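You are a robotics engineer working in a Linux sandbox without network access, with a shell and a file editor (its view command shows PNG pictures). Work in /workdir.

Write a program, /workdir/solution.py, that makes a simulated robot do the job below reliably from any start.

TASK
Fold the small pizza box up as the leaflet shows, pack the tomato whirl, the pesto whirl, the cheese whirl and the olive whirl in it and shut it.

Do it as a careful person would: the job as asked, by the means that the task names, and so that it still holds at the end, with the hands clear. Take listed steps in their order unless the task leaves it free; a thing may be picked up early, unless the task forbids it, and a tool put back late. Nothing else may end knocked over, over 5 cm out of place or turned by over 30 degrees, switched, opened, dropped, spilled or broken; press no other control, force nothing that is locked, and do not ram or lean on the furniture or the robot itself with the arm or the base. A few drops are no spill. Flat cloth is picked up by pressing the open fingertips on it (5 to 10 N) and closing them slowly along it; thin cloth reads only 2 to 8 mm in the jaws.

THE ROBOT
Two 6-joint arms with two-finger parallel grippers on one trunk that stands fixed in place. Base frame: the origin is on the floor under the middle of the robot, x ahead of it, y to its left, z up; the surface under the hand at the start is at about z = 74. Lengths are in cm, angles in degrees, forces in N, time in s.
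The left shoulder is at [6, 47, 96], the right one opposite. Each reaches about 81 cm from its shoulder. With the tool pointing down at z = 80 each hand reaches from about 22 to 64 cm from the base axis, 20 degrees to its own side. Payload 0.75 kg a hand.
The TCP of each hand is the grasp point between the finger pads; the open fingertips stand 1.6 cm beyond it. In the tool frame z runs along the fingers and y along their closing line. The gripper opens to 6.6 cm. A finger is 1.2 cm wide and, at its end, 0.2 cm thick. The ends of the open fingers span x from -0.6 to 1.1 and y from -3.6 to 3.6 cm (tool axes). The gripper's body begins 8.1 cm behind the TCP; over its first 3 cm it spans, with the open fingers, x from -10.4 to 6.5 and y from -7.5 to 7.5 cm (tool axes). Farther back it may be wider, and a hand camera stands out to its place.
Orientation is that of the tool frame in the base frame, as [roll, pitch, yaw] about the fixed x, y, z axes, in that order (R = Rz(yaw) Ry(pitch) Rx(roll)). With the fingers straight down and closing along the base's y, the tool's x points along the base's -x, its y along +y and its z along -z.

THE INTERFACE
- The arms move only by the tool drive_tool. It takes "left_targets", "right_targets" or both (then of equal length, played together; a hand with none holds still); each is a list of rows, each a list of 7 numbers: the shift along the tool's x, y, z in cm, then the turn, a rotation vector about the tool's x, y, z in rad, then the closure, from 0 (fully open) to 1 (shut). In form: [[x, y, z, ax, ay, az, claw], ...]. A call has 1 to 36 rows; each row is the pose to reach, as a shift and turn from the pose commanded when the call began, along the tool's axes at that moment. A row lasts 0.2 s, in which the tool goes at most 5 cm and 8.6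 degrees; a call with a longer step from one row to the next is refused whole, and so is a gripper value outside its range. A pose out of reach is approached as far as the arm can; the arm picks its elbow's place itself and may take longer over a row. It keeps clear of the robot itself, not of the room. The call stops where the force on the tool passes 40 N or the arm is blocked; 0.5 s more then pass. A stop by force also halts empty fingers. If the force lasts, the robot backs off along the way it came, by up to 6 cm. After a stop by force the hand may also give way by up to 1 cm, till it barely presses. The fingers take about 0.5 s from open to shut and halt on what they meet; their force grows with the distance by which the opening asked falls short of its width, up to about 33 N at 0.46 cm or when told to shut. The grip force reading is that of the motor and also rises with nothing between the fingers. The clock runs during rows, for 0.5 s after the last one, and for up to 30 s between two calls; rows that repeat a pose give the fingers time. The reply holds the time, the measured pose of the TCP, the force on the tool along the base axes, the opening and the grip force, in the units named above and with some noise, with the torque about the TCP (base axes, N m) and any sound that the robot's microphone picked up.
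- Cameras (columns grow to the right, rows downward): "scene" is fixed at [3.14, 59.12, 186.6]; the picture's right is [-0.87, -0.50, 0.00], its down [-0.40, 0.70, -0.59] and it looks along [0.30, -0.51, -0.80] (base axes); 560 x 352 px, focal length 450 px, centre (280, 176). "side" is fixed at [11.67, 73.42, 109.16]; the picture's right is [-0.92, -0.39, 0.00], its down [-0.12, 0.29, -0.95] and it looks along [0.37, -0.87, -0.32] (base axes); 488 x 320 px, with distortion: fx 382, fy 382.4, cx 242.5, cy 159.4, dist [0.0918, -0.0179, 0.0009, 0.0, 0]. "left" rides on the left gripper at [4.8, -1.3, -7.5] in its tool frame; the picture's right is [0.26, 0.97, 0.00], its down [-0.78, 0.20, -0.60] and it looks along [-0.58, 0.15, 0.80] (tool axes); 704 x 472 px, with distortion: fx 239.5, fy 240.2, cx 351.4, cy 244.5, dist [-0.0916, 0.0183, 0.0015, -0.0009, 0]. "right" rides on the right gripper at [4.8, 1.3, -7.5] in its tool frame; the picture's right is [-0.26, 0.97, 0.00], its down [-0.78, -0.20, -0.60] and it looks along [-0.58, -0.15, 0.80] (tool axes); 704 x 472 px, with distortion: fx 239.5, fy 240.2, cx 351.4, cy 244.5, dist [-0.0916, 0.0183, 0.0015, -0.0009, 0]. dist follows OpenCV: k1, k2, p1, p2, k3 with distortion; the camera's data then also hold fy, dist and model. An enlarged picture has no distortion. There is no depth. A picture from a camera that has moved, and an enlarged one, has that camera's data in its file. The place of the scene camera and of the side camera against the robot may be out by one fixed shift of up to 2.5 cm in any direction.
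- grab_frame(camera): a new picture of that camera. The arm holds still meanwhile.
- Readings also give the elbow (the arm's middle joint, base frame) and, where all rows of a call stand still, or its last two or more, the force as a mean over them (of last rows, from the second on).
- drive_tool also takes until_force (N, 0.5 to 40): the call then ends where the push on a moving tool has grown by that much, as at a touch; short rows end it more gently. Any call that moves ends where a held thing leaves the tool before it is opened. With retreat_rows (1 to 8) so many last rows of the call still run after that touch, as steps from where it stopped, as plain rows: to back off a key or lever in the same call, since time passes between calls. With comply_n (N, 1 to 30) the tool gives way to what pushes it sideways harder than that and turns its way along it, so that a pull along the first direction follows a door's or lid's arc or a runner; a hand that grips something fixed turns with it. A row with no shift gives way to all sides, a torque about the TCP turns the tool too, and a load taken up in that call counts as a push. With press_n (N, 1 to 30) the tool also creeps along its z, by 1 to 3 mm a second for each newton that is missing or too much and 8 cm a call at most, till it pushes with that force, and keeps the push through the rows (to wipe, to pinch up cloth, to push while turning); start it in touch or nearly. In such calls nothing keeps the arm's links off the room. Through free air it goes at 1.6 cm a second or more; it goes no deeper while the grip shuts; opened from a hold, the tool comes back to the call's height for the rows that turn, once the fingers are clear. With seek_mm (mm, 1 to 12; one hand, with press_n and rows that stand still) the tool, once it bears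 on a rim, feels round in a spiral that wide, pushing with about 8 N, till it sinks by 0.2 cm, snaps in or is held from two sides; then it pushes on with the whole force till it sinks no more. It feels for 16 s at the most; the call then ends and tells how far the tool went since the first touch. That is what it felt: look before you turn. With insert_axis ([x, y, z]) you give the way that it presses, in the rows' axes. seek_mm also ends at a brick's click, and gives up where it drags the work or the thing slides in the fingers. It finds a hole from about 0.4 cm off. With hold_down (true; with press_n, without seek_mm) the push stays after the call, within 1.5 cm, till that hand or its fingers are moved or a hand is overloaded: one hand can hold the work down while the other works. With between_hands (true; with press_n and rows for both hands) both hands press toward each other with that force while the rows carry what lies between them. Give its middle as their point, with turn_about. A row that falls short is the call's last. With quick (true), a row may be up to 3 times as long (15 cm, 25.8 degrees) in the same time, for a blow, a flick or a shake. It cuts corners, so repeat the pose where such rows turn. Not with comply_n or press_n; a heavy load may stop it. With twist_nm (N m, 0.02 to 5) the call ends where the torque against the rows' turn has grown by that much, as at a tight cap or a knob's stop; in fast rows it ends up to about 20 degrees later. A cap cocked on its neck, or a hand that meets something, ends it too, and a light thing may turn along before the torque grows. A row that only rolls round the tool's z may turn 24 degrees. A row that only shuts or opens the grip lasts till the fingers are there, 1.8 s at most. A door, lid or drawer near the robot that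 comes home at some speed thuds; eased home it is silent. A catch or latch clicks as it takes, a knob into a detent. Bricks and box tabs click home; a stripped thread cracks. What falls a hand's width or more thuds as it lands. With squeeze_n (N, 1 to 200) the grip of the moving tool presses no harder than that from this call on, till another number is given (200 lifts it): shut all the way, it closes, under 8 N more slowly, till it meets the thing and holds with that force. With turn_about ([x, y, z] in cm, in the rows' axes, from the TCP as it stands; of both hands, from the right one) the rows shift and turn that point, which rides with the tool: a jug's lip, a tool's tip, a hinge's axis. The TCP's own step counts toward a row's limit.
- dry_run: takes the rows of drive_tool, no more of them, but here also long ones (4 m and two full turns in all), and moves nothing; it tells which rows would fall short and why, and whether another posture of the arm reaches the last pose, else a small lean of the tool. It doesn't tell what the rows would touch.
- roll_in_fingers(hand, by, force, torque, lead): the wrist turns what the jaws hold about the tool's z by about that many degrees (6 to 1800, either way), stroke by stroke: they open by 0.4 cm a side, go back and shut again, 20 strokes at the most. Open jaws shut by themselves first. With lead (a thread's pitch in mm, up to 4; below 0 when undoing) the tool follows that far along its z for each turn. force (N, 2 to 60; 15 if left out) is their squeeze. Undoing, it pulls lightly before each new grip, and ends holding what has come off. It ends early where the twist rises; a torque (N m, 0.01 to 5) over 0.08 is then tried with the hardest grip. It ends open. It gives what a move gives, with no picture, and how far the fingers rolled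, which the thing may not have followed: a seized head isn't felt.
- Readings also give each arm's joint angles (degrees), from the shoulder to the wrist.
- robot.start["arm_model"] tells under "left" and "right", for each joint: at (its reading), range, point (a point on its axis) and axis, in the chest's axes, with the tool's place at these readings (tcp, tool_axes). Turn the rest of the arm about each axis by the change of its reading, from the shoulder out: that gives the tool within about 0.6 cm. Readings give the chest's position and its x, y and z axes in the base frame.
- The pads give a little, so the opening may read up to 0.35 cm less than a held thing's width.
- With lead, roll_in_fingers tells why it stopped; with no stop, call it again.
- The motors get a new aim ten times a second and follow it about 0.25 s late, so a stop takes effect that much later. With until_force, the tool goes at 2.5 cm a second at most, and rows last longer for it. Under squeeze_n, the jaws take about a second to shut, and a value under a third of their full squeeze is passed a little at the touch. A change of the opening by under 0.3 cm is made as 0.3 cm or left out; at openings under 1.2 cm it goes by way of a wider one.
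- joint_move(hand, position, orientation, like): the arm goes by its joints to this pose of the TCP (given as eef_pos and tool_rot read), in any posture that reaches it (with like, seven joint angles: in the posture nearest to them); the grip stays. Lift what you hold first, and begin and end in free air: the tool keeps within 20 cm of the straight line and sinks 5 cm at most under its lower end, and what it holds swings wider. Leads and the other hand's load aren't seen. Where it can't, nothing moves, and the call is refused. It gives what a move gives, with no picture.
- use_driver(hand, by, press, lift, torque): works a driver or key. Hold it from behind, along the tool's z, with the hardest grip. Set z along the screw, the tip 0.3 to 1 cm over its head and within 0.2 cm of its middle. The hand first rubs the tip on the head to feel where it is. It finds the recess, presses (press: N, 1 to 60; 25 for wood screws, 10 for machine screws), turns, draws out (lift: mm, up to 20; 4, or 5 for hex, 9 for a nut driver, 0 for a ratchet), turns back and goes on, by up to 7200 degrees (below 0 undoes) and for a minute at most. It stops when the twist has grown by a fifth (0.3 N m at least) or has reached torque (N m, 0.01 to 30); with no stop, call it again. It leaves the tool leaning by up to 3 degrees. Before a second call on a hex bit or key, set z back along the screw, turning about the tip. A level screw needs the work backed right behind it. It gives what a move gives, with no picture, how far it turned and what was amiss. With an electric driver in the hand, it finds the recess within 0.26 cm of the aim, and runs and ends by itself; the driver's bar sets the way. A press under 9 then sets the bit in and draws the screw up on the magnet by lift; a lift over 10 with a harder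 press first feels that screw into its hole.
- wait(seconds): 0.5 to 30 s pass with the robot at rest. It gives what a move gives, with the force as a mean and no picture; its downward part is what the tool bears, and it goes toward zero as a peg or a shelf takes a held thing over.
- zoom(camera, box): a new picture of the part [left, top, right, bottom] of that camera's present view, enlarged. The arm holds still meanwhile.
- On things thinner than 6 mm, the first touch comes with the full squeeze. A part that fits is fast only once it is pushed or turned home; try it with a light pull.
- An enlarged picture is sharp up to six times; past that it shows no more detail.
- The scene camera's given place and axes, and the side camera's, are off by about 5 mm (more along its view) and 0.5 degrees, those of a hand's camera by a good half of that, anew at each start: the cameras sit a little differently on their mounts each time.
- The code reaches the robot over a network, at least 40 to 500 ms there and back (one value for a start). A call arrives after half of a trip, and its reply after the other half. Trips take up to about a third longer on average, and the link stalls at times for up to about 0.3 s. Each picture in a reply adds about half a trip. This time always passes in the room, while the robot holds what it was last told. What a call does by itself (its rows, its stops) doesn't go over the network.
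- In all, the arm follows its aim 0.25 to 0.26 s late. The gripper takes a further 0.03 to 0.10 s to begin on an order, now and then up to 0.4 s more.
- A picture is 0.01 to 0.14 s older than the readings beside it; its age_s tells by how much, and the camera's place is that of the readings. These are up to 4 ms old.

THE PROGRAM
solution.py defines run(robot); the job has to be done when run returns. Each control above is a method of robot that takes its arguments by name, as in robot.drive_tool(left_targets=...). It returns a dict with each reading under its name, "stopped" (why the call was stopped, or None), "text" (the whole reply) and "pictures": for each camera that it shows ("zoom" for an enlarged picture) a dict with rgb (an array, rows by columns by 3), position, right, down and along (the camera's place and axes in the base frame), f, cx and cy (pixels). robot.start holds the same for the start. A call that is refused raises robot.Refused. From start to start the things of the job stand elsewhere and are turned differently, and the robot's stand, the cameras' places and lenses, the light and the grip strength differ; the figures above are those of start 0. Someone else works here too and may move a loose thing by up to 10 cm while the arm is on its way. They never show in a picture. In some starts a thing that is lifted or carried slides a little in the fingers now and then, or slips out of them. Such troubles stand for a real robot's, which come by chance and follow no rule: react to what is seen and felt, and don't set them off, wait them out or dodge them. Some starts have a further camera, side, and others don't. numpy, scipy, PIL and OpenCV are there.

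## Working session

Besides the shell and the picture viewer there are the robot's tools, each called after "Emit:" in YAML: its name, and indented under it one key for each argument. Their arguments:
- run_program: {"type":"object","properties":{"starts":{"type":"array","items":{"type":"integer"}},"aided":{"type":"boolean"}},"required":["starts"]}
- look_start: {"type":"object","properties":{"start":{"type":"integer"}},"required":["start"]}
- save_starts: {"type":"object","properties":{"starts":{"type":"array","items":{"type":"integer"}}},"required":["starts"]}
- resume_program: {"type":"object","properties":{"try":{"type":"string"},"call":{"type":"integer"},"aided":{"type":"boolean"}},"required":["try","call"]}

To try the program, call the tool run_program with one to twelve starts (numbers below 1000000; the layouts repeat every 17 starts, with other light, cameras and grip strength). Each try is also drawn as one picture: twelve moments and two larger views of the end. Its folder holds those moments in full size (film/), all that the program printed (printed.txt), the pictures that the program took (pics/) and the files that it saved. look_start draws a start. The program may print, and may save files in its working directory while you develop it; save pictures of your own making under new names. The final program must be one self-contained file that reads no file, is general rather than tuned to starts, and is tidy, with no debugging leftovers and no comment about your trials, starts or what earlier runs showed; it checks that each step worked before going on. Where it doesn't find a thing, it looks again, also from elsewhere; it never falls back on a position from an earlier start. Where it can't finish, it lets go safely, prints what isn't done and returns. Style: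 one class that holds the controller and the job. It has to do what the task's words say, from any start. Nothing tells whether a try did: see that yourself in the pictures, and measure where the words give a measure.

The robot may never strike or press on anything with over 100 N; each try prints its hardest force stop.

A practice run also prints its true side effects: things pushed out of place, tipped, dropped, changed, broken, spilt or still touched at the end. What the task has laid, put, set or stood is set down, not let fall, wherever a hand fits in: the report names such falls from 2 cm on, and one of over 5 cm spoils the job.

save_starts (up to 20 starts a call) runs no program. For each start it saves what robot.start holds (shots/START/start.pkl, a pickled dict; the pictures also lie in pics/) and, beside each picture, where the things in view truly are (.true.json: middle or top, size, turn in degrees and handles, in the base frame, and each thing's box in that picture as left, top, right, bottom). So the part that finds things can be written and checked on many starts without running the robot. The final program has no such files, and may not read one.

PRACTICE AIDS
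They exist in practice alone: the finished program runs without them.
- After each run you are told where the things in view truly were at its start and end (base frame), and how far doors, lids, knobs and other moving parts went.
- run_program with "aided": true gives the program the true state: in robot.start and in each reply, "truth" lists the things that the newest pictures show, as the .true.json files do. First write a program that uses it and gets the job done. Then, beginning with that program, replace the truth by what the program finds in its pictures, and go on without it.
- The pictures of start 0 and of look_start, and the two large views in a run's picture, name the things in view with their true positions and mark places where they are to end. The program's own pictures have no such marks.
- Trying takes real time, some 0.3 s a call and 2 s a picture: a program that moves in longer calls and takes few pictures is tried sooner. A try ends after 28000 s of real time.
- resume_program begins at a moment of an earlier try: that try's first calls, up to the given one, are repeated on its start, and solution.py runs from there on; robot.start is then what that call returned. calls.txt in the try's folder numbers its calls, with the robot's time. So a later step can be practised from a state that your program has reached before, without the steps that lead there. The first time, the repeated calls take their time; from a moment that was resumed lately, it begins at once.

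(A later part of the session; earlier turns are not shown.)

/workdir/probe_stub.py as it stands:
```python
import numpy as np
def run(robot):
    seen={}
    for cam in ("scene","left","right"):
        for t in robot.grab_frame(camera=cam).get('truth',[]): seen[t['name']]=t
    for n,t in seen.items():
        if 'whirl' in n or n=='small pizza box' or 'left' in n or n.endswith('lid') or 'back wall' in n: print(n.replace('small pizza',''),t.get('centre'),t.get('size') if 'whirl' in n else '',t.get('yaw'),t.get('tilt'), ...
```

```bash
cd /workdir && cat p0_head*
```

```text
"""Fold the small pizza box as its leaflet shows, pack the four whirls in it and shut it.

Lengths are in cm, angles in degrees and forces in N. The box frame has its origin under the
middle of the base, x toward the right side wall, y toward the lid and z up.
"""
import re
from contextlib import suppress
from functools import partial
from types import SimpleNamespace

import cv2
import numpy as np
from scipy.spatial import ConvexHull
from scipy.spatial.transform import Rotation

HANDS = ("left", "right")
UP = np.array([0.0, 0.0, 1.0])
DOWN = np.diag([-1.0, 1.0, -1.0])

# The gripper and the arm.
OPEN, HAND, REACH = 6.6, 21.6, 58.5
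PARKING = {"left": (34, 36, 96), "right": (32, -28, 98)}
LOOKOUTS = {"left": [(36, 14), (44, 24), (32, 28), (44, 6)], "right": [(40, -34), (50, -20), (46, -6), (32, -22)]}
TIP = np.array([0.3, 0.0, 1.6])
FINGER = np.array([[1.56, 1.37, -1.4], [0.99, -0.02, 1.6], [-0.01, -0.03, 1.6], [-1.04, 0.23, -1.4]])
BODY = np.array([[0, 7.5, -8.1], [0, -7.5, -8.1], [6.5, 0, -7], [-10.4, 0, -8.1], [-6, 0, -8.1], [0, 0, -8.1]])
PLATFORM = (18.8, 85.5)
JOINTS = [0, 1, 3, 4, 5, 6]
STICTION = np.array([0.16, 1.08, 0.5, 0.18, 0.28, 0.2])
WEIGHT, WEIGHT_BEHIND = 9.5, 18.4
STIFFNESS = np.array([230.0, 205.0, 300.0, 36.0, 108.0, 36.0])

# The blank: name, parent, a point of the crease, the way out from it, and the right half's outline.
CARD = 0.3
SPINE = [
    ("base", None, (0, 0), (0, 1), [(8.15, -8.65), (8.15, 8.65)]),
    ("front", "base", (0, -8.65), (0, -1), [(8.3, -8.65), (8.3, -13.75)]),
    ("top", "front", (0, -13.75), (0, -1), [(7.9, -13.75), (7.9, -14.5)]),
    ("inner", "top", (0, -14.5), (0, -1),
     [(7.9, -14.5), (7.6, -19.5), (6.2, -19.5), (6.1, -19.8), (2.9, -19.8), (2.8, -19.5)]),
    ("back", "base", (0, 8.65), (0, 1), [(8.15, 8.65), (8.15, 13.75)]),
    ("lid", "back", (0, 13.75), (0, 1), [(7.7, 13.75), (7.7, 14.35), (7.7, 29.3), (7.7, 30.05)]),
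    ("flap", "lid", (0, 30.05), (0, 1), [(7.15, 30.05), (6.05, 34.35)]),
]
PAIRS = [
    ("side", "base", (8.15, 0), (1, 0), [(8.15, -8.33), (13.25, -8.33), (13.25, 8.33), (8.15, 8.33)]),
    ("front ear", "side", (10.8, -8.33), (0, -1),
     [(8.44, -8.33), (13.1, -8.33), (13.1, -12.4), (12.1, -14.35), (8.44, -14.35)]),
    ("back ear", "side", (10.8, 8.33), (0, 1),
     [(8.44, 8.33), (13.1, 8.33), (13.1, 12.15), (12.1, 14.15), (8.44, 14.15)]),
    ("wing", "lid", (7.7, 22), (1, 0),
     [(7.7, 14.35), (8.7, 14.6), (9.6, 15.35), (10.8, 16.8), (12, 19.1), (12, 27.75), (7.7, 29.3)]),
]
SLOT = [(2.65, -8.33), (6.35, -8.33), (6.35, -7.87), (2.65, -7.87)]
SIDES = {"right": 1, "left": -1}

# A fingertip lifts a flat panel only if it lies square to the edge: how far to turn and lean it where it slips.
SKEW = (3.5, 4.5)

# The strip that becomes the front wall, and its shapes: flat, curled, raised, half up, sprung open and rolled in.
STRIP = ("front", "top", "inner")
SHAPES = [dict(zip(STRIP, angles)) for angles in
          ((0, 0, 0), (0, 1, 13), (15, 2, 15), (30, 4, 18), (42, 4, 18), (50, 48, 22), (51, 42, 62), (90, 85, 95))]

# The shapes of the back wall and the lid: laid back, sprung open, ajar and shut.
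LIDS = [dict(back=30, lid=0), dict(back=45, lid=19), dict(back=50, lid=34), dict(back=49, lid=44, flap=62),
        dict(back=50, lid=56, flap=68), dict(back=88, lid=80, flap=95), dict(back=90, lid=92, flap=88)]

# The whirls, the height at which the tray bears them, their places in the box and the way in.
WHIRL_RADIUS, WHIRL_HEIGHT, TRAY = 2.6, 2.2, 0.4
PLACES = [(2.3, 2.5), (-3.9, 2.5), (2.3, -3.7), (-3.9, -3.7)]
ENTRY = -135

# How far below a whirl's top the fingertips take it: as a rule, and where they have to stay above the tray's rim.
GRIP, SHALLOW_GRIP = 1.6, 1.1

# What is estimated: each arm's joint offsets, the box's place and turn, and the angle of each crease.
OFFSETS = {"left": slice(0, 6), "right": slice(6, 12)}
PLACE, TURN, FOLDS = slice(12, 15), slice(15, 18), slice(18, 33)


class PizzaBoxJob:
    def __init__(self, robot):
        self.robot = robot
        self.reading = robot.start
        self.table, self.loose, self.limit, self.clicks, self.dropped = None, None, 60.5, 0, False
        self.missed = []
        self.random = np.random.default_rng(0)
        self.state = np.zeros(FOLDS.stop)
        self.state[PLACE], self.state[TURN] = (40, 10, 74), (0, 0, 180)
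        self.spread = np.diag(np.r_[[1.5, 1.5, 1.5, 2.5, 3, 3.5] * 2, 30, 30, 0.3, 0.1, 0.1, 90, [0.2] * 15] ** 2)
        self.build_blank()
        self.arms = {hand: self.build_arm(hand) for hand in HANDS}
        for hand in HANDS:
            self.resume(hand)

    # ------------------------------------------------------------------ geometry

    @staticmethod
    def rot(axis, degrees=1.0):
        return cv2.Rodrigues(np.radians(np.asarray(axis, float) * degrees))[0]

    @staticmethod
    def rotvec(matrix):
        return Rotation.from_matrix(matrix).as_rotvec(degrees=True)

    @staticmethod
    def unit(vector):
        return vector / (np.linalg.norm(vector, axis=-1, keepdims=True) + 1e-9)

    @staticmethod
    def wrap(degrees):
        return (degrees + 180) % 360 - 180

    def pointing(self, yaw, lean=0.0, toward=0.0):
        """Fingers down and turned by yaw, then leant so that the tips point toward an azimuth."""
        return self.rot(self.rot(UP, toward) @ [0, -1, 0], lean) @ self.rot(UP, yaw) @ DOWN
```

```bash
cd /workdir && cp probe_stub.py solution.py && cat runs/108_start261/printed.txt | head -30; wc -l runs/108_start261/calls.txt; sed -n '680,735p' runs/108_start261/calls.txt | cut -c1-170
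```

```text
The box is packed and shut.
730 runs/108_start261/calls.txt
680 1447.7 s drive_tool
681 1450.4 s drive_tool
682 1454.1 s drive_tool
683 1456.1 s drive_tool
684 1456.4 s grab_frame
685 1461.1 s drive_tool
686 1461.4 s grab_frame
687 1463.7 s drive_tool
688 1465.2 s drive_tool
689 1466.4 s drive_tool
690 1469.9 s drive_tool
691 1471.4 s drive_tool
692 1473.8 s drive_tool
693 1479.1 s drive_tool
694 1480.6 s drive_tool
695 1482.1 s drive_tool
696 1483.3 s drive_tool
697 1484.6 s drive_tool
698 1485.9 s drive_tool
699 1487.1 s drive_tool
700 1488.2 s drive_tool
701 1489.5 s drive_tool
702 1491.0 s drive_tool
703 1492.5 s drive_tool
704 1494.5 s drive_tool
705 1496.0 s drive_tool
706 1497.2 s drive_tool
707 1497.6 s grab_frame
708 1499.7 s drive_tool
709 1502.6 s drive_tool
710 1503.9 s drive_tool
711 1505.1 s drive_tool
712 1506.5 s drive_tool
713 1507.7 s drive_tool
714 1508.9 s drive_tool
715 1510.7 s drive_tool
716 1511.8 s drive_tool
717 1513.1 s drive_tool
718 1514.1 s drive_tool
719 1515.4 s drive_tool
720 1517.3 s drive_tool
721 1518.6 s drive_tool
722 1522.2 s drive_tool
723 1524.1 s drive_tool
724 1526.3 s drive_tool
725 1528.0 s drive_tool
726 1529.9 s drive_tool
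727 1533.2 s drive_tool
728 1534.9 s drive_tool
729 1535.2 s grab_frame
730 1541.1 s drive_tool
```

```bash
cd /workdir && cat p5_pack.py
```

```text
    # ------------------------------------------------------------------ packing

    def bearing(self, point):
        """The azimuth of a point from the right shoulder."""
        return np.degrees(np.arctan2(*(point - self.arms["right"].points[0])[1::-1]))

    def leaning(self, tip, toward, lean, gap=None):
        """The hand leant toward an azimuth, with level jaws and its camera underneath."""
        return self.goal(tip, self.pointing(toward, lean, toward), gap)

    def lean_for(self, tip, toward):
        """The smallest lean at which the right hand reaches a point with room to spare."""
        for lean in range(0, 55, 5):
            wrist = tip - HAND * self.pointing(toward, lean, toward)[:, 2]
            if np.linalg.norm(wrist - self.arms["right"].points[1]) < REACH - 1:
                break
        return lean

    def clearance(self, goal):
        """How far the gripper's body stays from the box in a pose; below zero where they might meet."""
        card = (self.outline() - goal.tip) @ goal.frame + TIP
        return np.maximum(BODY.min(0) - 20 * UP - card, card - BODY.max(0)).max(1).min()

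    def finger_room(self, goal, others):
        """How far the open fingers stay from the walls and from other whirls when they come down to a pose."""
        card = self.outline()
        card, room = card[card[:, 2] > self.state[PLACE][2] + 1.5], []
        for side in (1, -1):
            for back in (0, 2, 4, 6):
                finger = goal.tip + goal.frame @ [0, side * (3.45 + 0.2 * back), -back]
                apart = np.maximum(finger - card, [-99, -99, 0])
                room.append(np.linalg.norm(apart, axis=1).min() - 0.5 - 0.3 * back)
                room += [np.linalg.norm((finger - whirl.top)[:2]) - WHIRL_RADIUS - 0.5 for whirl in others if not back]
        return min(room)

    def is_packed(self, whirl):
        return np.abs(self.in_box(whirl.top)[:2]).max() < 7

    def off_places(self, whirls):
        """The distance of each whirl from each place in the box."""
        return np.linalg.norm(np.reshape([self.in_box(whirl.top)[:2] for whirl in whirls], (-1, 1, 2)) - PLACES, axis=2)

    def loose_whirls(self, count):
        """Look from one place after another till this many whirls are seen outside the box."""
        found, last_seen = [], [] if self.loose is None else [self.loose.mean(0)[:2] - [3, 0]]
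        for x, y in (*last_seen, *LOOKOUTS["right"]):
            seen = self.whirls(self.overlook("right", x, y), (x + 4, y), 26)
            found += [whirl for whirl in seen if not self.is_packed(whirl)
                      and all(np.linalg.norm(whirl.top - other.top) > 4.5 for other in found)]
            if len(found) >= count:
                break
        if not found:
            raise RuntimeError("no whirl is to be seen")
        return sorted(found, key=lambda whirl: -whirl.score)[:count]

    def find_whirls(self):
        self.loose = np.array([whirl.top for whirl in self.loose_whirls(len(PLACES))])

    def packed_whirls(self):
        """Look into the box from above."""
        self.travel("right", self.leaning(self.spot(2, 2, 15), self.yaw + ENTRY, 15, OPEN), 2)
        self.doubt([f"{side} back ear" for side in SIDES], 7)
        view = self.take("right")
        if not self.locate(view):
            raise RuntimeError("the box isn't where it was expected")
        packed = [whirl for whirl in self.whirls(view, self.spot(0, 0), 10) if self.is_packed(whirl)]
        if self.dropped and packed:
            self.find_raised(packed, view, self.way(4, -7))
        return packed

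    def carry(self, *goals, **options):
        held = self.move("right", *goals, carrying=True, **options) and self.opening("right") > 4.2
        self.dropped |= not held
        return held

    def pick(self, top, toward, lean, depth):
        """Take up the whirl that was seen here. False if it isn't in the jaws afterwards."""
        near = False
        for _ in range(6):
            self.travel("right", self.leaning(top + (1.3 if near else 6) * UP, toward, lean, OPEN), 0.4)
            view = self.take("right")
            seen = self.whirls(view, top, 12, top[2] if near else None)
            whirl = min(seen, key=lambda other: np.linalg.norm(other.top - top), default=None)
            if whirl is None or np.linalg.norm((whirl.top - top)[:2]) > 4:
                return False
            if self.dropped and not near:
                jaws = self.pose("right")[1][:, 1]
                self.find_raised([whirl], view, 6 * jaws * np.sign(jaws @ self.way(0, self.in_box(top)[1] - 18)))
            off, top = np.linalg.norm(whirl.top - top), whirl.top
            if near and off < 1:
                break
            near = off < 1.5
        else:
            return False
        grip = self.leaning(top - depth * UP, toward, lean)
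        self.missed.append(toward)
        self.settle("right", self.leaning(top + 1.2 * UP, toward, lean))
        self.go("right", grip, step=0.8)
        self.go("right", self.goal(gap=0), hold=7, squeeze_n=4)
        ring = np.array([self.rot(UP, angle) @ [WHIRL_RADIUS + 0.4, 0, 0] for angle in range(0, 360, 30)])
        self.arms["right"].held = np.vstack([ring + (depth + 0.3) * UP, ring + (depth - 2.5) * UP]) @ grip.frame + TIP
        return 4.4 < self.opening("right") < 5.7 and self.carry(self.goal(grip.tip + 4.2 * UP))

    def set_down(self, goal):
        """Lower the whirl in the jaws to this pose, let go and rise."""
        self.carry(self.goal(goal.tip + 1.6 * UP, goal.frame), goal, step=0.8, hold=1)
        self.arms["right"].gap = self.opening("right")
        self.go("right", self.goal(gap=6.1, rest=3), self.goal(goal.tip + 2.6 * UP),
                self.goal(goal.tip + 11 * UP, gap=OPEN), step=1.5)

    def lower_in(self, over_place):
        """Look at the box from above the whirl's place, follow it if it has moved, and set the whirl down."""
        self.disturb(0.5, 1.5)
        for _ in range(3):
            above = over_place(7.5)
            if not self.carry(above):
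                return
            self.look("right")
            if np.linalg.norm(over_place(7.5).tip - above.tip) < 1.5:
                break
        self.settle("right", over_place(6.5))
        self.set_down(over_place(0.9))
        self.disturb(0.3, 1)

    def put(self, place, lean, depth):
        """Carry the whirl in the jaws low round the lid to a place in the box; after trouble, take it back."""
        def at(x, y, height):
            return self.leaning(self.spot(x, y, height + GRIP - depth), self.yaw + ENTRY, lean)

        tip, frame = self.pose("right")
        (x, y, z), wide = self.in_box(tip), -16 - 7 * np.sin(np.radians(lean))
        corners = [(x, 39), (wide, 39)] if y > 8 and x > -9 else [(wide, y)] if y > 8 else []
        path = [self.goal(tip, frame), *[self.goal(self.spot(*corner, z), frame) for corner in corners[:1]],
                *[at(*corner, z) for corner in corners]]
        path += [at(wide, 4, z), at(wide, 4, 7.5), at(-4, place[1], 7.5)] if corners else [at(x, y, 7.5)]
        try:
            if self.carry(*path):
                self.lower_in(partial(at, *place))
        finally:
            if self.arms["right"].gap == 0 and self.opening("right") > 4.2:
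                reached = np.argmin([np.linalg.norm(goal.tip - self.pose("right")[0]) for goal in path])
                if self.carry(*path[reached::-1]):
                    self.set_down(self.goal(tip - 4.2 * UP, frame))

    def fetch(self, top, others, place):
        """Move a whirl to a place in the box, with the hand at the same lean at both ends."""
        def merit(turn, lean):
            grip = self.leaning(top - depth * UP, turn, lean)
            room = min(self.clearance(grip), 2.5) + 3 * min(self.finger_room(grip, others), 0.8)
            tried = sum(abs(self.wrap(2 * (turn - missed))) < 50 for missed in self.missed)
            return room - abs(self.wrap(turn - entry)) / 90 - lean / 20 - 0.7 * tried

        entry, radial = self.yaw + ENTRY, self.bearing(top)
        depth = SHALLOW_GRIP if len(self.missed) % 3 else GRIP
        least = max(self.lean_for(self.spot(*place, 6.5), entry), self.lean_for(top + 3 * UP, radial))
        ways = [(turn, lean) for turn in radial + np.arange(-90, 91, 15) for lean in range(least, max(least, 25) + 6, 5)
                if self.lean_for(top + 3 * UP, turn) <= lean]
        turn, lean = max(ways, key=lambda way: merit(*way))
        try:
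            if self.pick(top, turn, lean, depth):
                self.missed.clear()
                self.put(place, lean, depth)
        finally:
            self.arms["right"].held = None

    def astray(self, packed):
        """A whirl in the box that lies on another one or takes up two places, if there is any."""
        off, raised = self.off_places(packed), [whirl for whirl in packed if whirl.raised]
        if not raised and len(packed) < (off < 5).any(0).sum():
            return packed[off.min(1).argmax()]
        return max(raised, key=lambda whirl: whirl.top[2], default=None)

    def pack(self):
        """Pack the tomato, the pesto, the cheese and the olive whirl, told apart by their colours."""
        order = [lambda whirl: -whirl.red, lambda whirl: whirl.red + 0.4 * whirl.light, lambda whirl: -whirl.light,
                 lambda whirl: whirl.light]
        for _ in range(14):
            self.arrange((35, 6), right=[self.leaning(self.spot(*place, 6.5), self.yaw + ENTRY, lean)
                                         for place, lean in zip(PLACES, (25, 25, 25, 35))])
            packed = self.packed_whirls()
            whirl, loose = self.astray(packed), []
            if whirl is None:
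                if len(packed) >= len(PLACES):
                    return
                loose = self.loose_whirls(len(PLACES) - len(packed))
                whirl = min(loose, key=order[len(packed)])
            room = self.off_places([other for other in packed if other is not whirl or other.raised]).min(0, initial=5)
            self.fetch(whirl.top, [other for other in packed + loose if other is not whirl], PLACES[room.argmax()])
        raise RuntimeError("the whirls aren't all in the box")

    # ------------------------------------------------------------------ the job

    def steps_of_job(self):
        """Each step: what it does, how, and the creases and shapes that are in doubt if it goes wrong."""
        def both(part):
            return [f"{side} {part}" for side in SIDES]

        return [("find the blank and the whirls", self.find_things, [], ()),
                ("fold up the sides", self.fold_sides, both("side"), ()),
                ("fold in the front ears", lambda: self.fold_ears("front"), both("front ear"), ()),
                ("raise the front wall", self.stand_front, [], SHAPES[:5]),
                ("fold in the back ears", lambda: self.fold_ears("back"), both("back ear"), ()),
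                ("roll the front wall in", self.roll_front, both("side") + both("back ear"), SHAPES[2:]),
                ("square the back ears", self.square_ears, both("back ear"), ()),
                ("fold the wings", self.fold_wings, both("wing"), ()),
                ("fold the flap", self.fold_flap, ["flap"], ()),
                ("raise the back wall", self.stand_back, ["back"] + both("wing"), ()),
                ("pack the whirls", self.pack, [], ()),
                ("shut the lid", self.shut, [], LIDS)]

    def withdraw(self):
        """Let go with both hands and take them away from the box."""
        for hand in HANDS:
            with suppress(RuntimeError, self.robot.Refused):
                self.back_off(hand)
        for hand in HANDS:
            with suppress(RuntimeError, self.robot.Refused):
                self.park(hand)

    def attempt(self, name, step, creases, shapes):
        """Do a step; after trouble let go, find the box again and go on from what is seen."""
        for retry in range(6):
            try:
                if retry:
                    self.doubt(creases, 20)
                    self.disturb(2, 6, 2)
                    self.find_box(48, shapes)
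                step()
                return True
            except (RuntimeError, self.robot.Refused) as trouble:
                print(f"Trying to {name}: {trouble}.")
                self.withdraw()
        return False

    def run(self):
        steps = self.steps_of_job()
        while steps and self.attempt(*steps[0]):
            steps.pop(0)
        self.withdraw()
        print("Not done: " + "; ".join(step[0] for step in steps) + "." if steps else "The box is packed and shut.")
```

Emit:
resume_program:
  try: "108_start261"
  call: 686
  aided: true

```text
start 261: the program ran to its end; ended at 1464 s after 3 calls; force stops 0; side effects: none; picture: runs/109_start261/film.png
truly, at the start (base frame, cm): small pizza box middle [41.1, 9.7, 74.1], turned 151.0 degrees; tomato whirl middle [28.7, -32.3, 75.5], turned -98.0 degrees; small pizza box inside top [41.1, 9.5, 74.3], turned 151.0 degrees; pesto whirl middle [27.5, -40.8, 75.5], turned -28.0 degrees; cheese whirl middle [37.2, -33.5, 75.5], turned 42.0 degrees; olive whirl middle [36.0, -42.0, 75.5], turned 112.0 degrees; small pizza box lid middle [30.5, -9.5, 74.1], turned to 0.0 degrees (shut 90.0, open 0.0); small pizza box right lid wing middle [21.9, -5.1, 74.1], turned to 0.0 degrees (shut 90.0, open 0.0); small pizza box back wall middle [35.7, -0.1, 74.1], turned to -0.0 degrees (shut 90.0, open 0.0); small pizza box right back ear middle [26.4, 5.1, 74.1], turned to 0.0 degrees (shut 90.0, open 0.0); small pizza box left lid wing middle [38.8, -14.5, 74.1], turned to 0.0 degrees (shut 90.0, open 0.0); small pizza box lid flap middle [25.5, -18.4, 74.1], turned to 0.0 degrees (shut 90.0, open 0.0); small pizza box left back ear middle [45.1, -5.3, 74.1], turned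 to 0.0 degrees (shut 90.0, open 0.0); small pizza box right side middle [31.8, 14.9, 74.1], turned to -0.0 degrees (shut 90.0, open 0.0); small baking tray middle [32.4, -37.2, 74.5], turned -98.0 degrees; small pizza box left side middle [50.5, 4.5, 74.1], turned to -0.0 degrees (shut 90.0, open 0.0)
truly, at the end (base frame, cm): small pizza box middle [35.4, 6.9, 74.1], turned -179.0 degrees; tomato whirl middle [33.3, 4.4, 75.4], turned -59.0 degrees; small pizza box inside top [35.4, 6.7, 74.3], turned -179.0 degrees; pesto whirl middle [40.5, 4.6, 75.4], turned -26.0 degrees; cheese whirl middle [33.7, 10.7, 75.4], turned 17.0 degrees; olive whirl middle [39.8, 11.3, 75.4], turned 119.0 degrees; small pizza box wall top middle [35.3, 15.2, 79.3], turned to 87.6 degrees (shut 90.0, open 0.0); small pizza box front wall middle [35.3, 15.6, 76.7], turned to 89.4 degrees (shut 90.0, open 0.0); small pizza box inner wall middle [35.3, 14.8, 76.8], turned to 91.6 degrees (shut 90.0, open 0.0); small pizza box right front ear middle [30.0, 15.1, 76.7], turned to 89.6 degrees (shut 90.0, open 0.0); small pizza box left front ear middle [40.5, 15.3, 76.7], turned to 89.6 degrees (shut 90.0, open 0.0); small pizza box right side middle [27.2, 6.8, 76.7], turned to 89.1 degrees (shut 90.0, open 0.0); small pizza box right back ear middle [30.1, -1.4, 76.7], turned to 92.9 degrees (shut 90.0, open 0.0); small pizza box left back ear middle [40.8, -1.2, 76.7], turned to 93.4 degrees (shut 90.0, open 0.0); small pizza box left side middle [43.5, 7.0, 76.7], turned to 89.1 degrees (shut 90.0, open 0.0); small pizza box back wall middle [35.5, -4.0, 75.5], turned to 31.2 degrees (shut 90.0, open 0.0)
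truly, parts that move: small pizza box lid turns from 90 (shut) to 0 (open) degrees: 0 at the start, -1.1 to 10.5 on the way, -0.7 at the end; small pizza box right lid wing turns from 90 (shut) to 0 (open) degrees: 0 at the start, 0 to 168.4 on the way, 88.5 at the end; small pizza box back wall turns from 90 (shut) to 0 (open) degrees: -0 at the start, -0.6 to 90.6 on the way, 31.2 at the end; small pizza box right back ear turns from 90 (shut) to 0 (open) degrees: 0 at the start, -10.3 to 172 on the way, 92.9 at the end; small pizza box left lid wing turns from 90 (shut) to 0 (open) degrees: 0 at the start, 0 to 172 on the way, 95 at the end; small pizza box lid flap turns from 90 (shut) to 0 (open) degrees: 0 at the start, 0 to 117.6 on the way, 60.3 at the end; small pizza box left back ear turns from 90 (shut) to 0 (open) degrees: 0 at the start, -6.2 to 172 on the way, 93.4 at the end; small pizza box right side turns from 90 (shut) to 0 (open) degrees: -0 at the start, -0 to 140 on the way, 89.1 at the end
 box [35.4, 6.9, 74.1]  -179.0 0 None
tomato whirl [33.3, 4.4, 75.4] [5.2, 5.1, 2.2] -59.0 0 None
pesto whirl [40.5, 4.6, 75.4] [5.2, 5.1, 2.2] -26.0 0 None
cheese whirl [33.7, 10.7, 75.4] [5.2, 5.1, 2.2] 17.0 0 None
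olive whirl [39.8, 11.3, 75.4] [5.2, 5.1, 2.2] 119.0 0 None
 box left front ear [40.5, 15.3, 76.7]  None None 89.6
 box left back ear [40.8, -1.2, 76.7]  None None 93.4
 box left side [43.5, 7.0, 76.7]  None None 89.1
 box back wall [35.5, -4.0, 75.5]  None None 31.2
```

```bash
cd /workdir && grep -n "def " p4_job.py | tail -30
```

```text
402:    def raise_strip(self):
412:    def push_front(self):
414:        def behind_wall(angle, clear=0.0):
424:    def stand_front(self):
447:    def on_back_ears(self, height, gap, press=0.0):
453:    def hold_sides(self):
470:    def rolling(self, reach, front, top, inner, clear=0.0, press=0.0):
477:    def roll_strip(self):
493:    def pinch_wall(self):
500:    def stroke_wall(self):
512:    def on_top(self, height, press=0.0):
516:    def seat_tabs(self):
532:    def roll_front(self):
557:    def by_wing(self, back, gap, above=0.0):
562:    def raise_lid(self):
573:    def on_lid(self, reach, back, lid, clear=0.0):
578:    def behind(self, y, z, lean, width=None):
583:    def under(self, back, lid, clear=0.0):
588:    def push_lid(self):
596:    def stand_back(self):
624:    def over_hinge(self, lid, back_off=0.0):
630:    def lid_felt(self):
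636:    def before(self, y, z, push=(0, 0), lean=48):
641:    def on_flap(self, lid, slant, clear=0.0, push=0.0):
647:    def look_at_lid(self, shapes=()):
652:    def lower_lid(self):
671:    def tuck_flap(self):
698:    def press_lid(self):
703:    def is_shut(self):
706:    def shut(self):
```

```bash
cd /workdir && cp old/sol_108.py solution.py && ls runs/108_start261 runs/107_start249 | head -60; ls runs/108_start261/film; sed -n '620,725p' p4_job.py
```

```text
runs/107_start249:
calls.txt
film
film.png
log.txt
pics
printed.txt
s0.pkl
s1.pkl
s10.pkl
s11.pkl
s2.pkl
s3.pkl
s4.pkl
s5.pkl
s6.pkl
s7.pkl
s8.pkl
s9.pkl
solution.py
v001.jpg
v001.pk
v005.jpg
v005.pk
v008.jpg
v008.pk
v014.jpg
v014.pk
v016.jpg
v016.pk
v022.jpg
v022.pk
v024.jpg
v024.pk
v036.jpg
v036.pk
v046.jpg
v046.pk
v057.jpg
v057.pk
v067.jpg
v067.pk
v079.jpg
v079.pk
v081.jpg
v081.pk
v090.jpg
v090.pk
v092.jpg
v092.pk
v106.jpg
v106.pk
v108.jpg
v108.pk
v122.jpg
v122.pk
v124.jpg
v124.pk
v126.jpg
v126.pk
00_0s.png
01_51s.png
02_88s.png
03_151s.png
04_240s.png
05_334s.png
06_526s.png
07_702s.png
08_871s.png
09_1077s.png
10_1258s.png
11_1541s.png
        self.expect("lid", lid, 4)
        self.disturb(0.3, 1)
        self.look("left")

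    def over_hinge(self, lid, back_off=0.0):
        """The right hand with one fingertip on the lid and the other against the back wall."""
        y, z = self.on_lid(5.5, 90, lid)
        run, drop = 8.8 + back_off - y, z - 4.0
        return self.behind(y, z, np.degrees(np.arctan2(drop, run)), min(np.hypot(run, drop), OPEN))

    def lid_felt(self):
        """The lid's angle, were it against the right hand's fingertips with the back wall upright."""
        tip, frame = self.pose("right")
        tips = [self.in_box(tip + sign * self.opening("right") / 2 * frame[:, 1]) for sign in (1, -1)]
        return max([np.degrees(np.arctan2(8.65 - y, z - 5.25)) for _, y, z in tips if y < 7.5], default=0)

    def before(self, y, z, push=(0, 0), lean=48):
        """The left hand's open fingertips side by side, placed by their upper corners, pushing inward and down."""
        frame = self.pointing(self.yaw - 90, lean, self.yaw + 90)
        return self.goal(self.spot(0, y, z) - 0.55 * frame[:, 0], frame, OPEN, self.way(0, push[0], -push[1]))

    def on_flap(self, lid, slant, clear=0.0, push=0.0):
        """The left hand on the flap, above the front wall, with the flap at this angle from straight up."""
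        reach = min(self.on_lid(16.3, 90, lid)[1] - 6.9, 2.9)
        point, turn = self.placed("flap", (0, 30.05 + reach), {"back": 90, "lid": lid, "flap": slant - lid})
        return self.before(*self.in_box(point - (CARD / 2 + clear) * turn[:, 2])[1:], (push, 0))

    def look_at_lid(self, shapes=()):
        self.disturb(0.5, 2)
        self.travel("left", self.before(-12, 18, lean=60), 2)
        self.look("left", shapes)

    def lower_lid(self):
        """Tip the lid over till its wings are in the box, while the left hand keeps the box from sliding."""
        self.hover("left", lambda: self.before(-13, 12, lean=60))
        self.settle("left", self.before(-10.5, 4.3))
        self.go("left", self.before(-8.8, 4.3), step=0.7)
        if self.angle("back", "lid") < 75:
            self.push_lid()
            first = min(self.lid_felt(), 60)
        else:
            first = min(self.angle("lid") + 10, 55)
            self.travel("right", self.behind(21, self.on_lid(11, 90, first)[1], 52, OPEN))
        for reach, lid in ((11, 14), (9, 20), (7.5, 28), (6.3, 35), (5.5, 42)):
            lid = max(lid, first)
            self.go("right", self.behind(*self.on_lid(reach, 90, lid), min(52, 82 - lid), OPEN), step=1)
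        for lid, back_off in ((46, 1.0), (52, 0.5), (58, 0.3), (64, 0.2), (70, 0.1)):
            if lid >= first - 3:
                self.go("right", self.over_hinge(lid, back_off), step=0.7, turn=3)
        self.go("left", self.before(-13, 4.3), self.before(-14, 12))

    def tuck_flap(self):
        """Push the flap behind the front wall with the left hand while the right one takes the lid down."""
        aim = 70
        for _ in range(5):
            self.expect("back", 89, 2.3)
            self.expect("lid", self.lid_felt(), 7)
            self.look_at_lid()
            first = self.angle("lid")
            if abs(first - 67) < 3.5:
                break
            aim += np.clip(67 - first, -8, 8)
            self.go("right", self.over_hinge(aim), step=0.5)
        else:
            raise RuntimeError("the wings don't go into the box")
        slant = first + min(self.angle("flap") - 5, 50)
        self.settle("left", self.on_flap(first, slant, 2))
        slants = np.linspace(slant + 5, 184, 7)
        self.go("left", *[self.on_flap(first, slant, 0, 4 * (slant > 160)) for slant in slants], step=0.7)
        for lid in np.linspace(first, 80, 6)[1:]:
            self.go("left", self.on_flap(lid, 183, 0, 4), step=0.5)
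            self.go("right", self.over_hinge(aim + 1.25 * (lid - first)), step=0.5)
        self.go("left", self.before(-10, 7.5), self.before(-10, 11), step=1.5)
        self.move("right", self.over_hinge(aim + 88 - first), step=0.5)
        self.press_lid()
        self.go("right", self.over_hinge(65, 2))
        self.lift("right")

    def press_lid(self):
        self.go("left", self.before(-5, 11), self.before(-5, 6.5), step=1)
        self.move("left", self.before(-5, 6.2, (0, 10)), hold=3)
        self.lift("left")

    def is_shut(self):
        return self.angle("back", "lid") > 174

    def shut(self):
        if not self.is_shut():
            self.arrange((36, 7), left=[self.before(-8.8, 4.3), self.before(-5, 11)],
                         right=[self.under(33, 0), self.over_hinge(46), self.over_hinge(90)])
            if self.angle("back", "lid") < 160:
                self.lower_lid()
                self.tuck_flap()
            else:
                self.hover("left", lambda: self.before(-13, 14, lean=60))
                self.press_lid()
            self.park("right")
            self.look_at_lid(LIDS)
        if not self.is_shut():
            raise RuntimeError("the lid has sprung open")
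```

```bash
cd /workdir && grep -n -i "whirl" runs/107_start249/log.txt | tail -8 | cut -c1-260; tail -12 runs/107_start249/log.txt | cut -c1-260; ls *.py; sed -n 1,200p dev.py 2>/dev/null | head -120
```

```text
567: 848 whirls che 1.10 [0.7 0.1] | oli 0.81 [0.5 0.6]
568: 852 whirls che 1.00 [0.7 0.1] | oli 0.78 [0.5 0.6]
578: 865 whirls che 0.92 [-0.  -0.4] | tom 0.83 [-0.2 -0.3] | pes 0.79 [-0.2  0. ]
579: 868 whirls oli 0.96 [0.5 0.3]
580: 870 whirls oli 0.88 [0.6 0.1]
581: 872 whirls oli 0.76 [0.9 0.1]
591: 886 whirls che 0.91 [-0.1 -0.3] | tom 0.84 [-0.2 -0.2] | pes 0.78 [-0.2 -0. ] | oli 0.73 [-0.2 -0.2]
592:== 10 pack the whirls: ok t=1672 | rbe=92 rs=89 ba=30 rw=90 rfe=90 li=-1 fr=89 lbe=93 fl=56 to=86 in=93 ls=89 lfe=90 lw=92 @=34.9,6.0,179
FAULT press 954
Trying to shut the lid: injected.
   955 back_off l at -0.0,-13.8,19.4 e -0.0,0.2,0.4 w6.6/6.6 g0 F-0,-2,-9 | 
   956 back_off r at -0.3,7.7,14.9 e -0.1,0.0,-0.1 w6.6/6.6 g0 F-2,-1,-8 | 
 960 look l ok 27/49 [4, 5, 4, -1, 3, 22, 27] box 35.1,6.2,182 e(0.1,0.4,1) ba=87 li=84/85
 962 look l ok 20/53  box 35.1,6.0,182 e(0.1,0.2,1) 
   963 press_lid l at 0.4,-5.5,5.9 e 0.4,-0.2,-0.2 w6.6/6.6 g0 F-3,4,6 | li=91 fl=88
   964 press_lid l at 0.5,-5.7,5.0 e 0.5,-0.3,-0.8 w6.6/6.6 g0 F3,-0,10 | li=94 fl=86
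   965 press_lid l at 0.5,-5.7,15.2 e -0.1,0.1,0.2 w6.6/6.6 g0 F0,1,-8 | 
 967 look l ok 29/61 [2, 5, 3, 3, 5, 29, 28] box 35.1,6.0,181 e(0.1,0.2,0) ba=92 li=87/94 fl=95/86
== 11 shut the lid: ok t=1816 | rbe=89 rs=90 ba=87 rw=90 rfe=90 li=94 fr=90 lbe=89 fl=86 to=85 in=94 ls=89 lfe=90 lw=92 @=35.0,5.8,181
SAVED s11 at call 967
an.py
an2.py
an3.py
dev.py
e1.py
e2.py
e3.py
e4.py
e5.py
ed.py
ends.py
ev.py
faulty.py
job.py
jumps.py
mis.py
mont.py
p0_head.py
p1_arm.py
p2_box.py
p3_see.py
p4_job.py
p5_pack.py
p9_tail.py
probe_stub.py
ps.py
solution.py
t1.py
t10.py
t11.py
t12.py
t13.py
t14.py
t15.py
t2.py
t3.py
t4.py
t5.py
t6.py
t7.py
t8.py
t9.py
wv.py
import os,sys,pickle,time,traceback,inspect
os.environ.setdefault('OPENBLAS_NUM_THREADS','1')
from job import *
np.set_printoptions(suppress=True,precision=2,linewidth=220)
NM={'front wall':'front','wall top':'top','inner wall':'inner','back wall':'back','lid flap':'flap','right lid wing':'right wing','left lid wing':'left wing'}
def short(n): return ''.join(w[0] for w in n.split()) if ' ' in n else n[:2]
class Link:
    def __init__(s,r,n=0): s.r=r; s.start=r.start; s.n=n; s.T={}; s.fresh={}; s.note(r.start); s.Refused=r.Refused; s.t=0
    def note(s,o):
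        s.fresh={}
        for t in o.get('truth',[]):
            n=t['name'].replace('small pizza box','').strip(); s.fresh[NM.get(n,n) or 'box']=t
        s.T.update(s.fresh); s.t=o.get('time_s',getattr(s,'t',0))
    def __getattr__(s,k):
        f=getattr(s.r,k)
        def g(**a):
            o=f(**a); s.n+=1; s.note(o)
            ex=[l[:170] for l in o['text'].split('\n') if not l.startswith(('left_','right_','time_s','chest','left joints','right joints','stops so far'))]
            if ex and k=='drive_tool': print('   !!',s.n,[e[:110] for e in ex])
            return o
        return g
class Dev(PizzaBoxJob):
    def __init__(s,robot,state=None):
        if not isinstance(robot,Off): sys.stdout=open('log.txt','w',buffering=1)
        if state:
            s.table=s.loose=None; s.clicks=0; s.limit=60.5; s.dropped=False; s.missed=[]
            s.__dict__.update(pickle.load(open(state if state[0]=='/' else '/workdir/runs/'+state,'rb'))); s.robot=Link(robot,s.calls); s.robot.T={**s.T,**s.robot.T}; s.build_blank()
            for a in s.arms.values(): a.gain=getattr(a,'gain',.9); a.held=getattr(a,'held',None); a.trust=getattr(a,'trust',0)
        else: super().__init__(Link(robot))
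        s.dump=True; s.told={}
    def save(s,name):
        s.calls=s.robot.n; s.T=s.robot.T; s.reading={k:v for k,v in s.reading.items() if k!='pictures'}
        pickle.dump({k:v for k,v in s.__dict__.items() if k not in('robot','sheet')},open(name+'.pkl','wb')); print('SAVED',name,'at call',s.calls)
    def tr(s,all=False):
        T=s.robot.T; b=T.get('box'); now={short(n):round(t['now']) for n,t in T.items() if 'now' in t}
        if b: now['@']=f"{b['centre'][0]},{b['centre'][1]},{b['yaw']%360:.0f}"+(f" tilt{b['tilt']}" if b['tilt'] else '')
        o={k:v for k,v in now.items() if (all and v!=0) or (v!=s.told.get(k,0) if k=='@' else abs(v-s.told.get(k,0))>1)}; s.told.update(o)
        return ' '.join(f'{k}={v}' for k,v in o.items())
    def draw(s,view,state):
        im=view.rgb.copy(); e=s.edges(view,state,np.ones(15,bool),3)
        if e:
            for uv,l,f in zip(e.pixels,e.like.max(1),e.free):
                if f: cv2.circle(im,tuple(np.round(uv*8).astype(int)),10,(0,255,0) if l>.35 else (255,0,0),-1,cv2.LINE_AA,3)
        return im
    def fit(s,view,starts=()):
        f=super().fit(view,starts); s.fits.append(f); return f
    def locate(s,view,shapes=(),reach=12,swing=36):
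        k=dict(reach=reach,swing=swing)
        pri=(s.state.copy(),s.spread.copy()); s.fits=[]; ok=super().locate(view,shapes,**k); T=s.robot.fresh
        f=next((f for f in s.fits if f.state is s.state),None) or max(s.fits,key=lambda f:f.evidence); st=f.state
        b=s.robot.T.get('box'); e=f"({st[12]-b['centre'][0]:.1f},{st[13]-b['centre'][1]:.1f},{s.wrap(st[17]-b['yaw']):.0f})" if b else ''
        sd=np.sqrt(np.diag(s.spread))
        a=' '.join(f"{short(n)}={st[18+i]:.0f}"+(f"/{T[n]['now']:.0f}" if n in T else '') for n,i in s.index.items() if i and(pri[1][18+i,18+i]>36 or(shapes and n in shapes[0])or(n in T and abs(T[n]['now']-st[18+i])>7)))
        print(f" {s.robot.n} look {view.hand[0]} {'ok' if ok else 'FAIL'} {f.evidence:.0f}/{f.amount:.0f} {[round(f.evidence) for f in s.fits] if len(s.fits)>1 else ''} box {st[12]:.1f},{st[13]:.1f},{st[17]:.0f} e{e} {a}")
        if s.dump:
            cv2.imwrite(f'v{s.robot.n:03d}.jpg',s.draw(view,st)[:,:,::-1],[1,80]); s.fits=[]
            pickle.dump((pri,shapes,k,{k:v for k,v in s.reading.items() if k!='pictures'},view.hand,{h:(a.mount,a.cast,a.held) for h,a in s.arms.items()},T,{**s.pic,'rgb':cv2.imencode('.png',s.pic['rgb'])[1]}),open(f'v{s.robot.n:03d}.pk','wb'))
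        return ok
    def find_mount(s,view):
        f=super().find_mount(view)
        if f[0]>s.arms[view.hand].trust: print(' ',s.robot.n,'mount',view.hand,round(f[0],2),f[1])
        return f
    def prepare(s,hand,picture):
        s.pic=picture; return super().prepare(hand,picture)
    def save(s,name):
        s.calls=s.robot.n; s.T=s.robot.T; s.reading={k:v for k,v in s.reading.items() if k!='pictures'}
        pickle.dump({k:v for k,v in s.__dict__.items() if k not in('robot','sheet','pic','fits')},open(name+'.pkl','wb')); print('SAVED',name,'at call',s.calls)
    def move(s,h,*goals,**k):
        ok=super().move(h,*goals,**k); f=sys._getframe(1)
        while f.f_code.co_name in('go','carry','lift'): f=f.f_back
        tag=f.f_code.co_name; ch=s.tr()
        if tag in('settle','travel') and ok and not ch: return ok
        tip,R=s.pose(h); a=s.arms[h]; aim=s.forward(h,a.aim+s.state[OFFSETS[h]])[0]; B=s.rot(UP,s.yaw); v=lambda x,n:','.join(f'{c:.{n}f}' for c in x)
        print(f"   {s.robot.n} {tag} {h[0]}{'' if ok else ' STOP'} at {v(s.in_box(tip),1)} e {v((tip-aim)@B,1)} w{s.opening(h):.1f}/{a.gap:.1f} g{s.reading[h+'_grip_force']:.0f} F{v(s.reading[h+'_force'],0)} | {ch}")
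        return ok
    def feel_table(s,job,inside):
        super().feel_table(job,inside); print('     lift',round(job.lift,2))
    def bring(s,place):
        print(' ',s.robot.n,'bring',np.round(s.state[[12,13,17]],1),'->',place); super().bring(place)
    def attempt(s,name,step,creases,shapes):
        i=[x[0] for x in s.steps_of_job()].index(name); ok=super().attempt(name,step,creases,shapes)
        print(f"== {i} {name}: {'ok' if ok else 'FAILED'} t={s.robot.t:.0f} | {s.tr(True)}"); s.save(f's{i}'); return ok
    def do(s,a,b=99):
        for st in s.steps_of_job()[a:b+1]:
            if not s.attempt(*st): return False
        if b==99: s.withdraw()
        return True
    def snap(s,name,p=None,r=10,cam='side'):
        if not hasattr(s,'cams'): s.cams={}
        if cam not in s.cams: s.cams[cam]={k:v for k,v in s.robot.grab_frame(camera=cam)['pictures'][cam].items()}
        c=s.cams[cam]; d=(s.spot(0,0,3) if p is None else p)-c['position']; z=d@c['along']; u=c['cx']+c['f']*(d@c['right'])/z; v=c['cy']+c['f']*(d@c['down'])/z; w=c['f']*r/z; H,W=c['rgb'].shape[:2]
        o=s.robot.zoom(camera=cam,box=[int(x) for x in np.clip([u-1.5*w,v-w,u+1.5*w,v+w],0,[W,H,W,H])]); cv2.imwrite(name+'.png',o['pictures']['zoom']['rgb'][:,:,::-1])
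    def whirls(s,view,middle,reach,height=None):
        F=PizzaBoxJob.whirls(s,view,middle,reach,height); W={k[:3]:np.array(t['centre']) for k,t in s.robot.T.items() if 'whirl' in k}; o=[]; im=view.rgb.copy()
        for f in F:
            k=min(W,key=lambda k:np.linalg.norm((W[k]-f.top)[:2])) if W else ''
            o.append(f"{k} {f.score:.2f} {np.round((f.top-(W[k] if W else 0))[:2],1)}")
            a=np.linspace(0,6.28,24)
            for uv in s.project(view,s.camera(view,s.state),f.top+2.6*np.c_[np.cos(a),np.sin(a),0*a]): cv2.circle(im,tuple(np.round(uv).astype(int)),1,(0,255,255),-1)
        print(f" {s.robot.n} whirls",' | '.join(o))
        if s.dump: cv2.imwrite(f'w{s.robot.n:03d}.jpg',im[:,:,::-1],[1,80])
        return F
    def find_raised(s,whirls,view,aside):
        z=[w.top[2] for w in whirls]; super().find_raised(whirls,view,aside); W={k[:3]:np.array(t['centre']) for k,t in s.robot.T.items() if 'whirl' in k}
        print('     raised',[round(float(w.top[2]-a),1) for w,a in zip(whirls,z)],{k:np.round(s.in_box(c),1).tolist() for k,c in W.items()})
    def find_table(s,views):
        super().find_table(views); near=lambda y:next((x for x in np.arange(5,60,.5) if (s.table@[x,y,1]).max()<0),-1)
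        print('  table near edge at y=-10,5,20,35:',[float(near(y)) for y in(-10,5,20,35)],'left end',max([y for y in range(70) if (s.table@[42,y,1]).max()<0]),'tray',s.loose.mean(0))
def guard(f):
    def run(robot):
        try: f(robot)
        except Exception as e: print(''.join(l for l in traceback.format_exc().splitlines(True) if '^^' not in l and '~~' not in l)[-900:])
    return run
class Off:
    offline=1; Refused=Exception
    def __init__(s,n):
        import json
        s.start=pickle.load(open(f'/workdir/shots/{n}/start.pkl','rb')); s.start['truth']=[t for c in s.start['pictures'] for t in json.load(open(f'/workdir/shots/{n}/pics/000_{c}.true.json'))['things']]
def replay(path,start=7):
    d=Dev(Off(start%17)); d.dump=False; pri,shapes,k,d.reading,hand,arms,T,pic=pickle.load(open(path,'rb')); d.state,d.spread=pri[0].copy(),pri[1].copy()
```

```bash
cd /workdir && grep -n "def whirls" -A75 p3_see.py
```

```text
330:    def whirls(self, view, middle, reach, height=None):
331-        """The whirls around a point, best first: round, golden things with a rim and a spiral."""
332-        height = height or self.state[PLACE][2] + TRAY + WHIRL_HEIGHT
333-        plane, logs, shown = self.from_above(view, middle, reach + 4, height, 0.15)
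334-        shown = cv2.erode(shown.astype(np.float32), np.ones((5, 5)))
335-        x, y = np.mgrid[-28:29, -28:29] * 0.15
336-        radius, bearing = np.hypot(x, y), np.arctan2(y, x)
337-
338-        def mean(layer, low, high, wave=1):
339-            ring = (radius >= low) & (radius < high)
340-            return (cv2.filter2D(layer * shown, -1, ring * wave / ring.sum())
341-                    / np.maximum(cv2.filter2D(shown, -1, ring / ring.sum()), 0.7))
342-
343-        down, across = np.gradient(cv2.GaussianBlur(logs, (0, 0), 0.7), axis=(0, 1))
344-        energy = (down ** 2 + across ** 2).sum(2) + 0.04 ** 2
345-        straight, slanted = (down ** 2 - across ** 2).sum(2) / energy, 2 * (down * across).sum(2) / energy
346-        spiral, rim = (mean(straight, low, high, np.cos(2 * bearing)) + mean(slanted, low, high, np.sin(2 * bearing))
347-                       for low, high in ((0.6, 2.2), (2.3, 2.9)))
348-        golden = np.clip(logs[..., :2].mean(2) - logs[..., 2] - 0.7 * self.arms[view.hand].cast, 0, 1)
349-        inner = mean(golden, 0, 2.5)
350-        score = (0.4 * spiral + 0.6 * rim + 0.5 * (inner - mean(golden, 3.4, 4.2))) * np.clip(inner / 0.4, 0, 1)
351-        found = []
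352-        peaks = (score == cv2.dilate(score, np.ones((41, 41)))) & (score > 0.55)
353-        for i, j in np.argwhere(peaks[26:-26, 26:-26]) + 26:
354-            colours = logs[i - 11:i + 12, j - 11:j + 12].mean((0, 1))
355-            weight = np.maximum(score[i - 2:i + 3, j - 2:j + 3] - 0.9 * score[i, j], 0)[..., None]
356-            top = (plane[i - 2:i + 3, j - 2:j + 3] * weight).sum((0, 1)) / weight.sum()
357-            found.append(SimpleNamespace(top=top, score=score[i, j], red=colours[0] - colours[1],
358-                                         light=colours[:2].mean(), raised=False))
359-        return sorted(found, key=lambda whirl: -whirl.score)
360-
361-    def find_raised(self, whirls, view, aside):
362-        """Tell by a second picture from aside which whirls lie on something, and correct their tops."""
363-        tip, frame = self.pose("right")
364-        self.travel("right", self.goal(tip + aside, frame))
365-        other = self.take("right")
366-        for whirl in whirls:
367-            for twin in self.whirls(other, whirl.top, 3)[:1]:
368-                rays = [self.camera(seen, self.state)[0] - top for seen, top in ((view, whirl.top), (other, twin.top))]
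369-                ray, apart = rays[0] / rays[0][2], rays[0] / rays[0][2] - rays[1] / rays[1][2]
370-                rise = (twin.top - whirl.top) @ apart / (apart @ apart)
371-                if rise > 0.7:
372-                    whirl.top, whirl.raised = whirl.top + min(rise + 0.3, WHIRL_HEIGHT) * ray, True
373-        self.travel("right", self.goal(tip, frame))
374-
```

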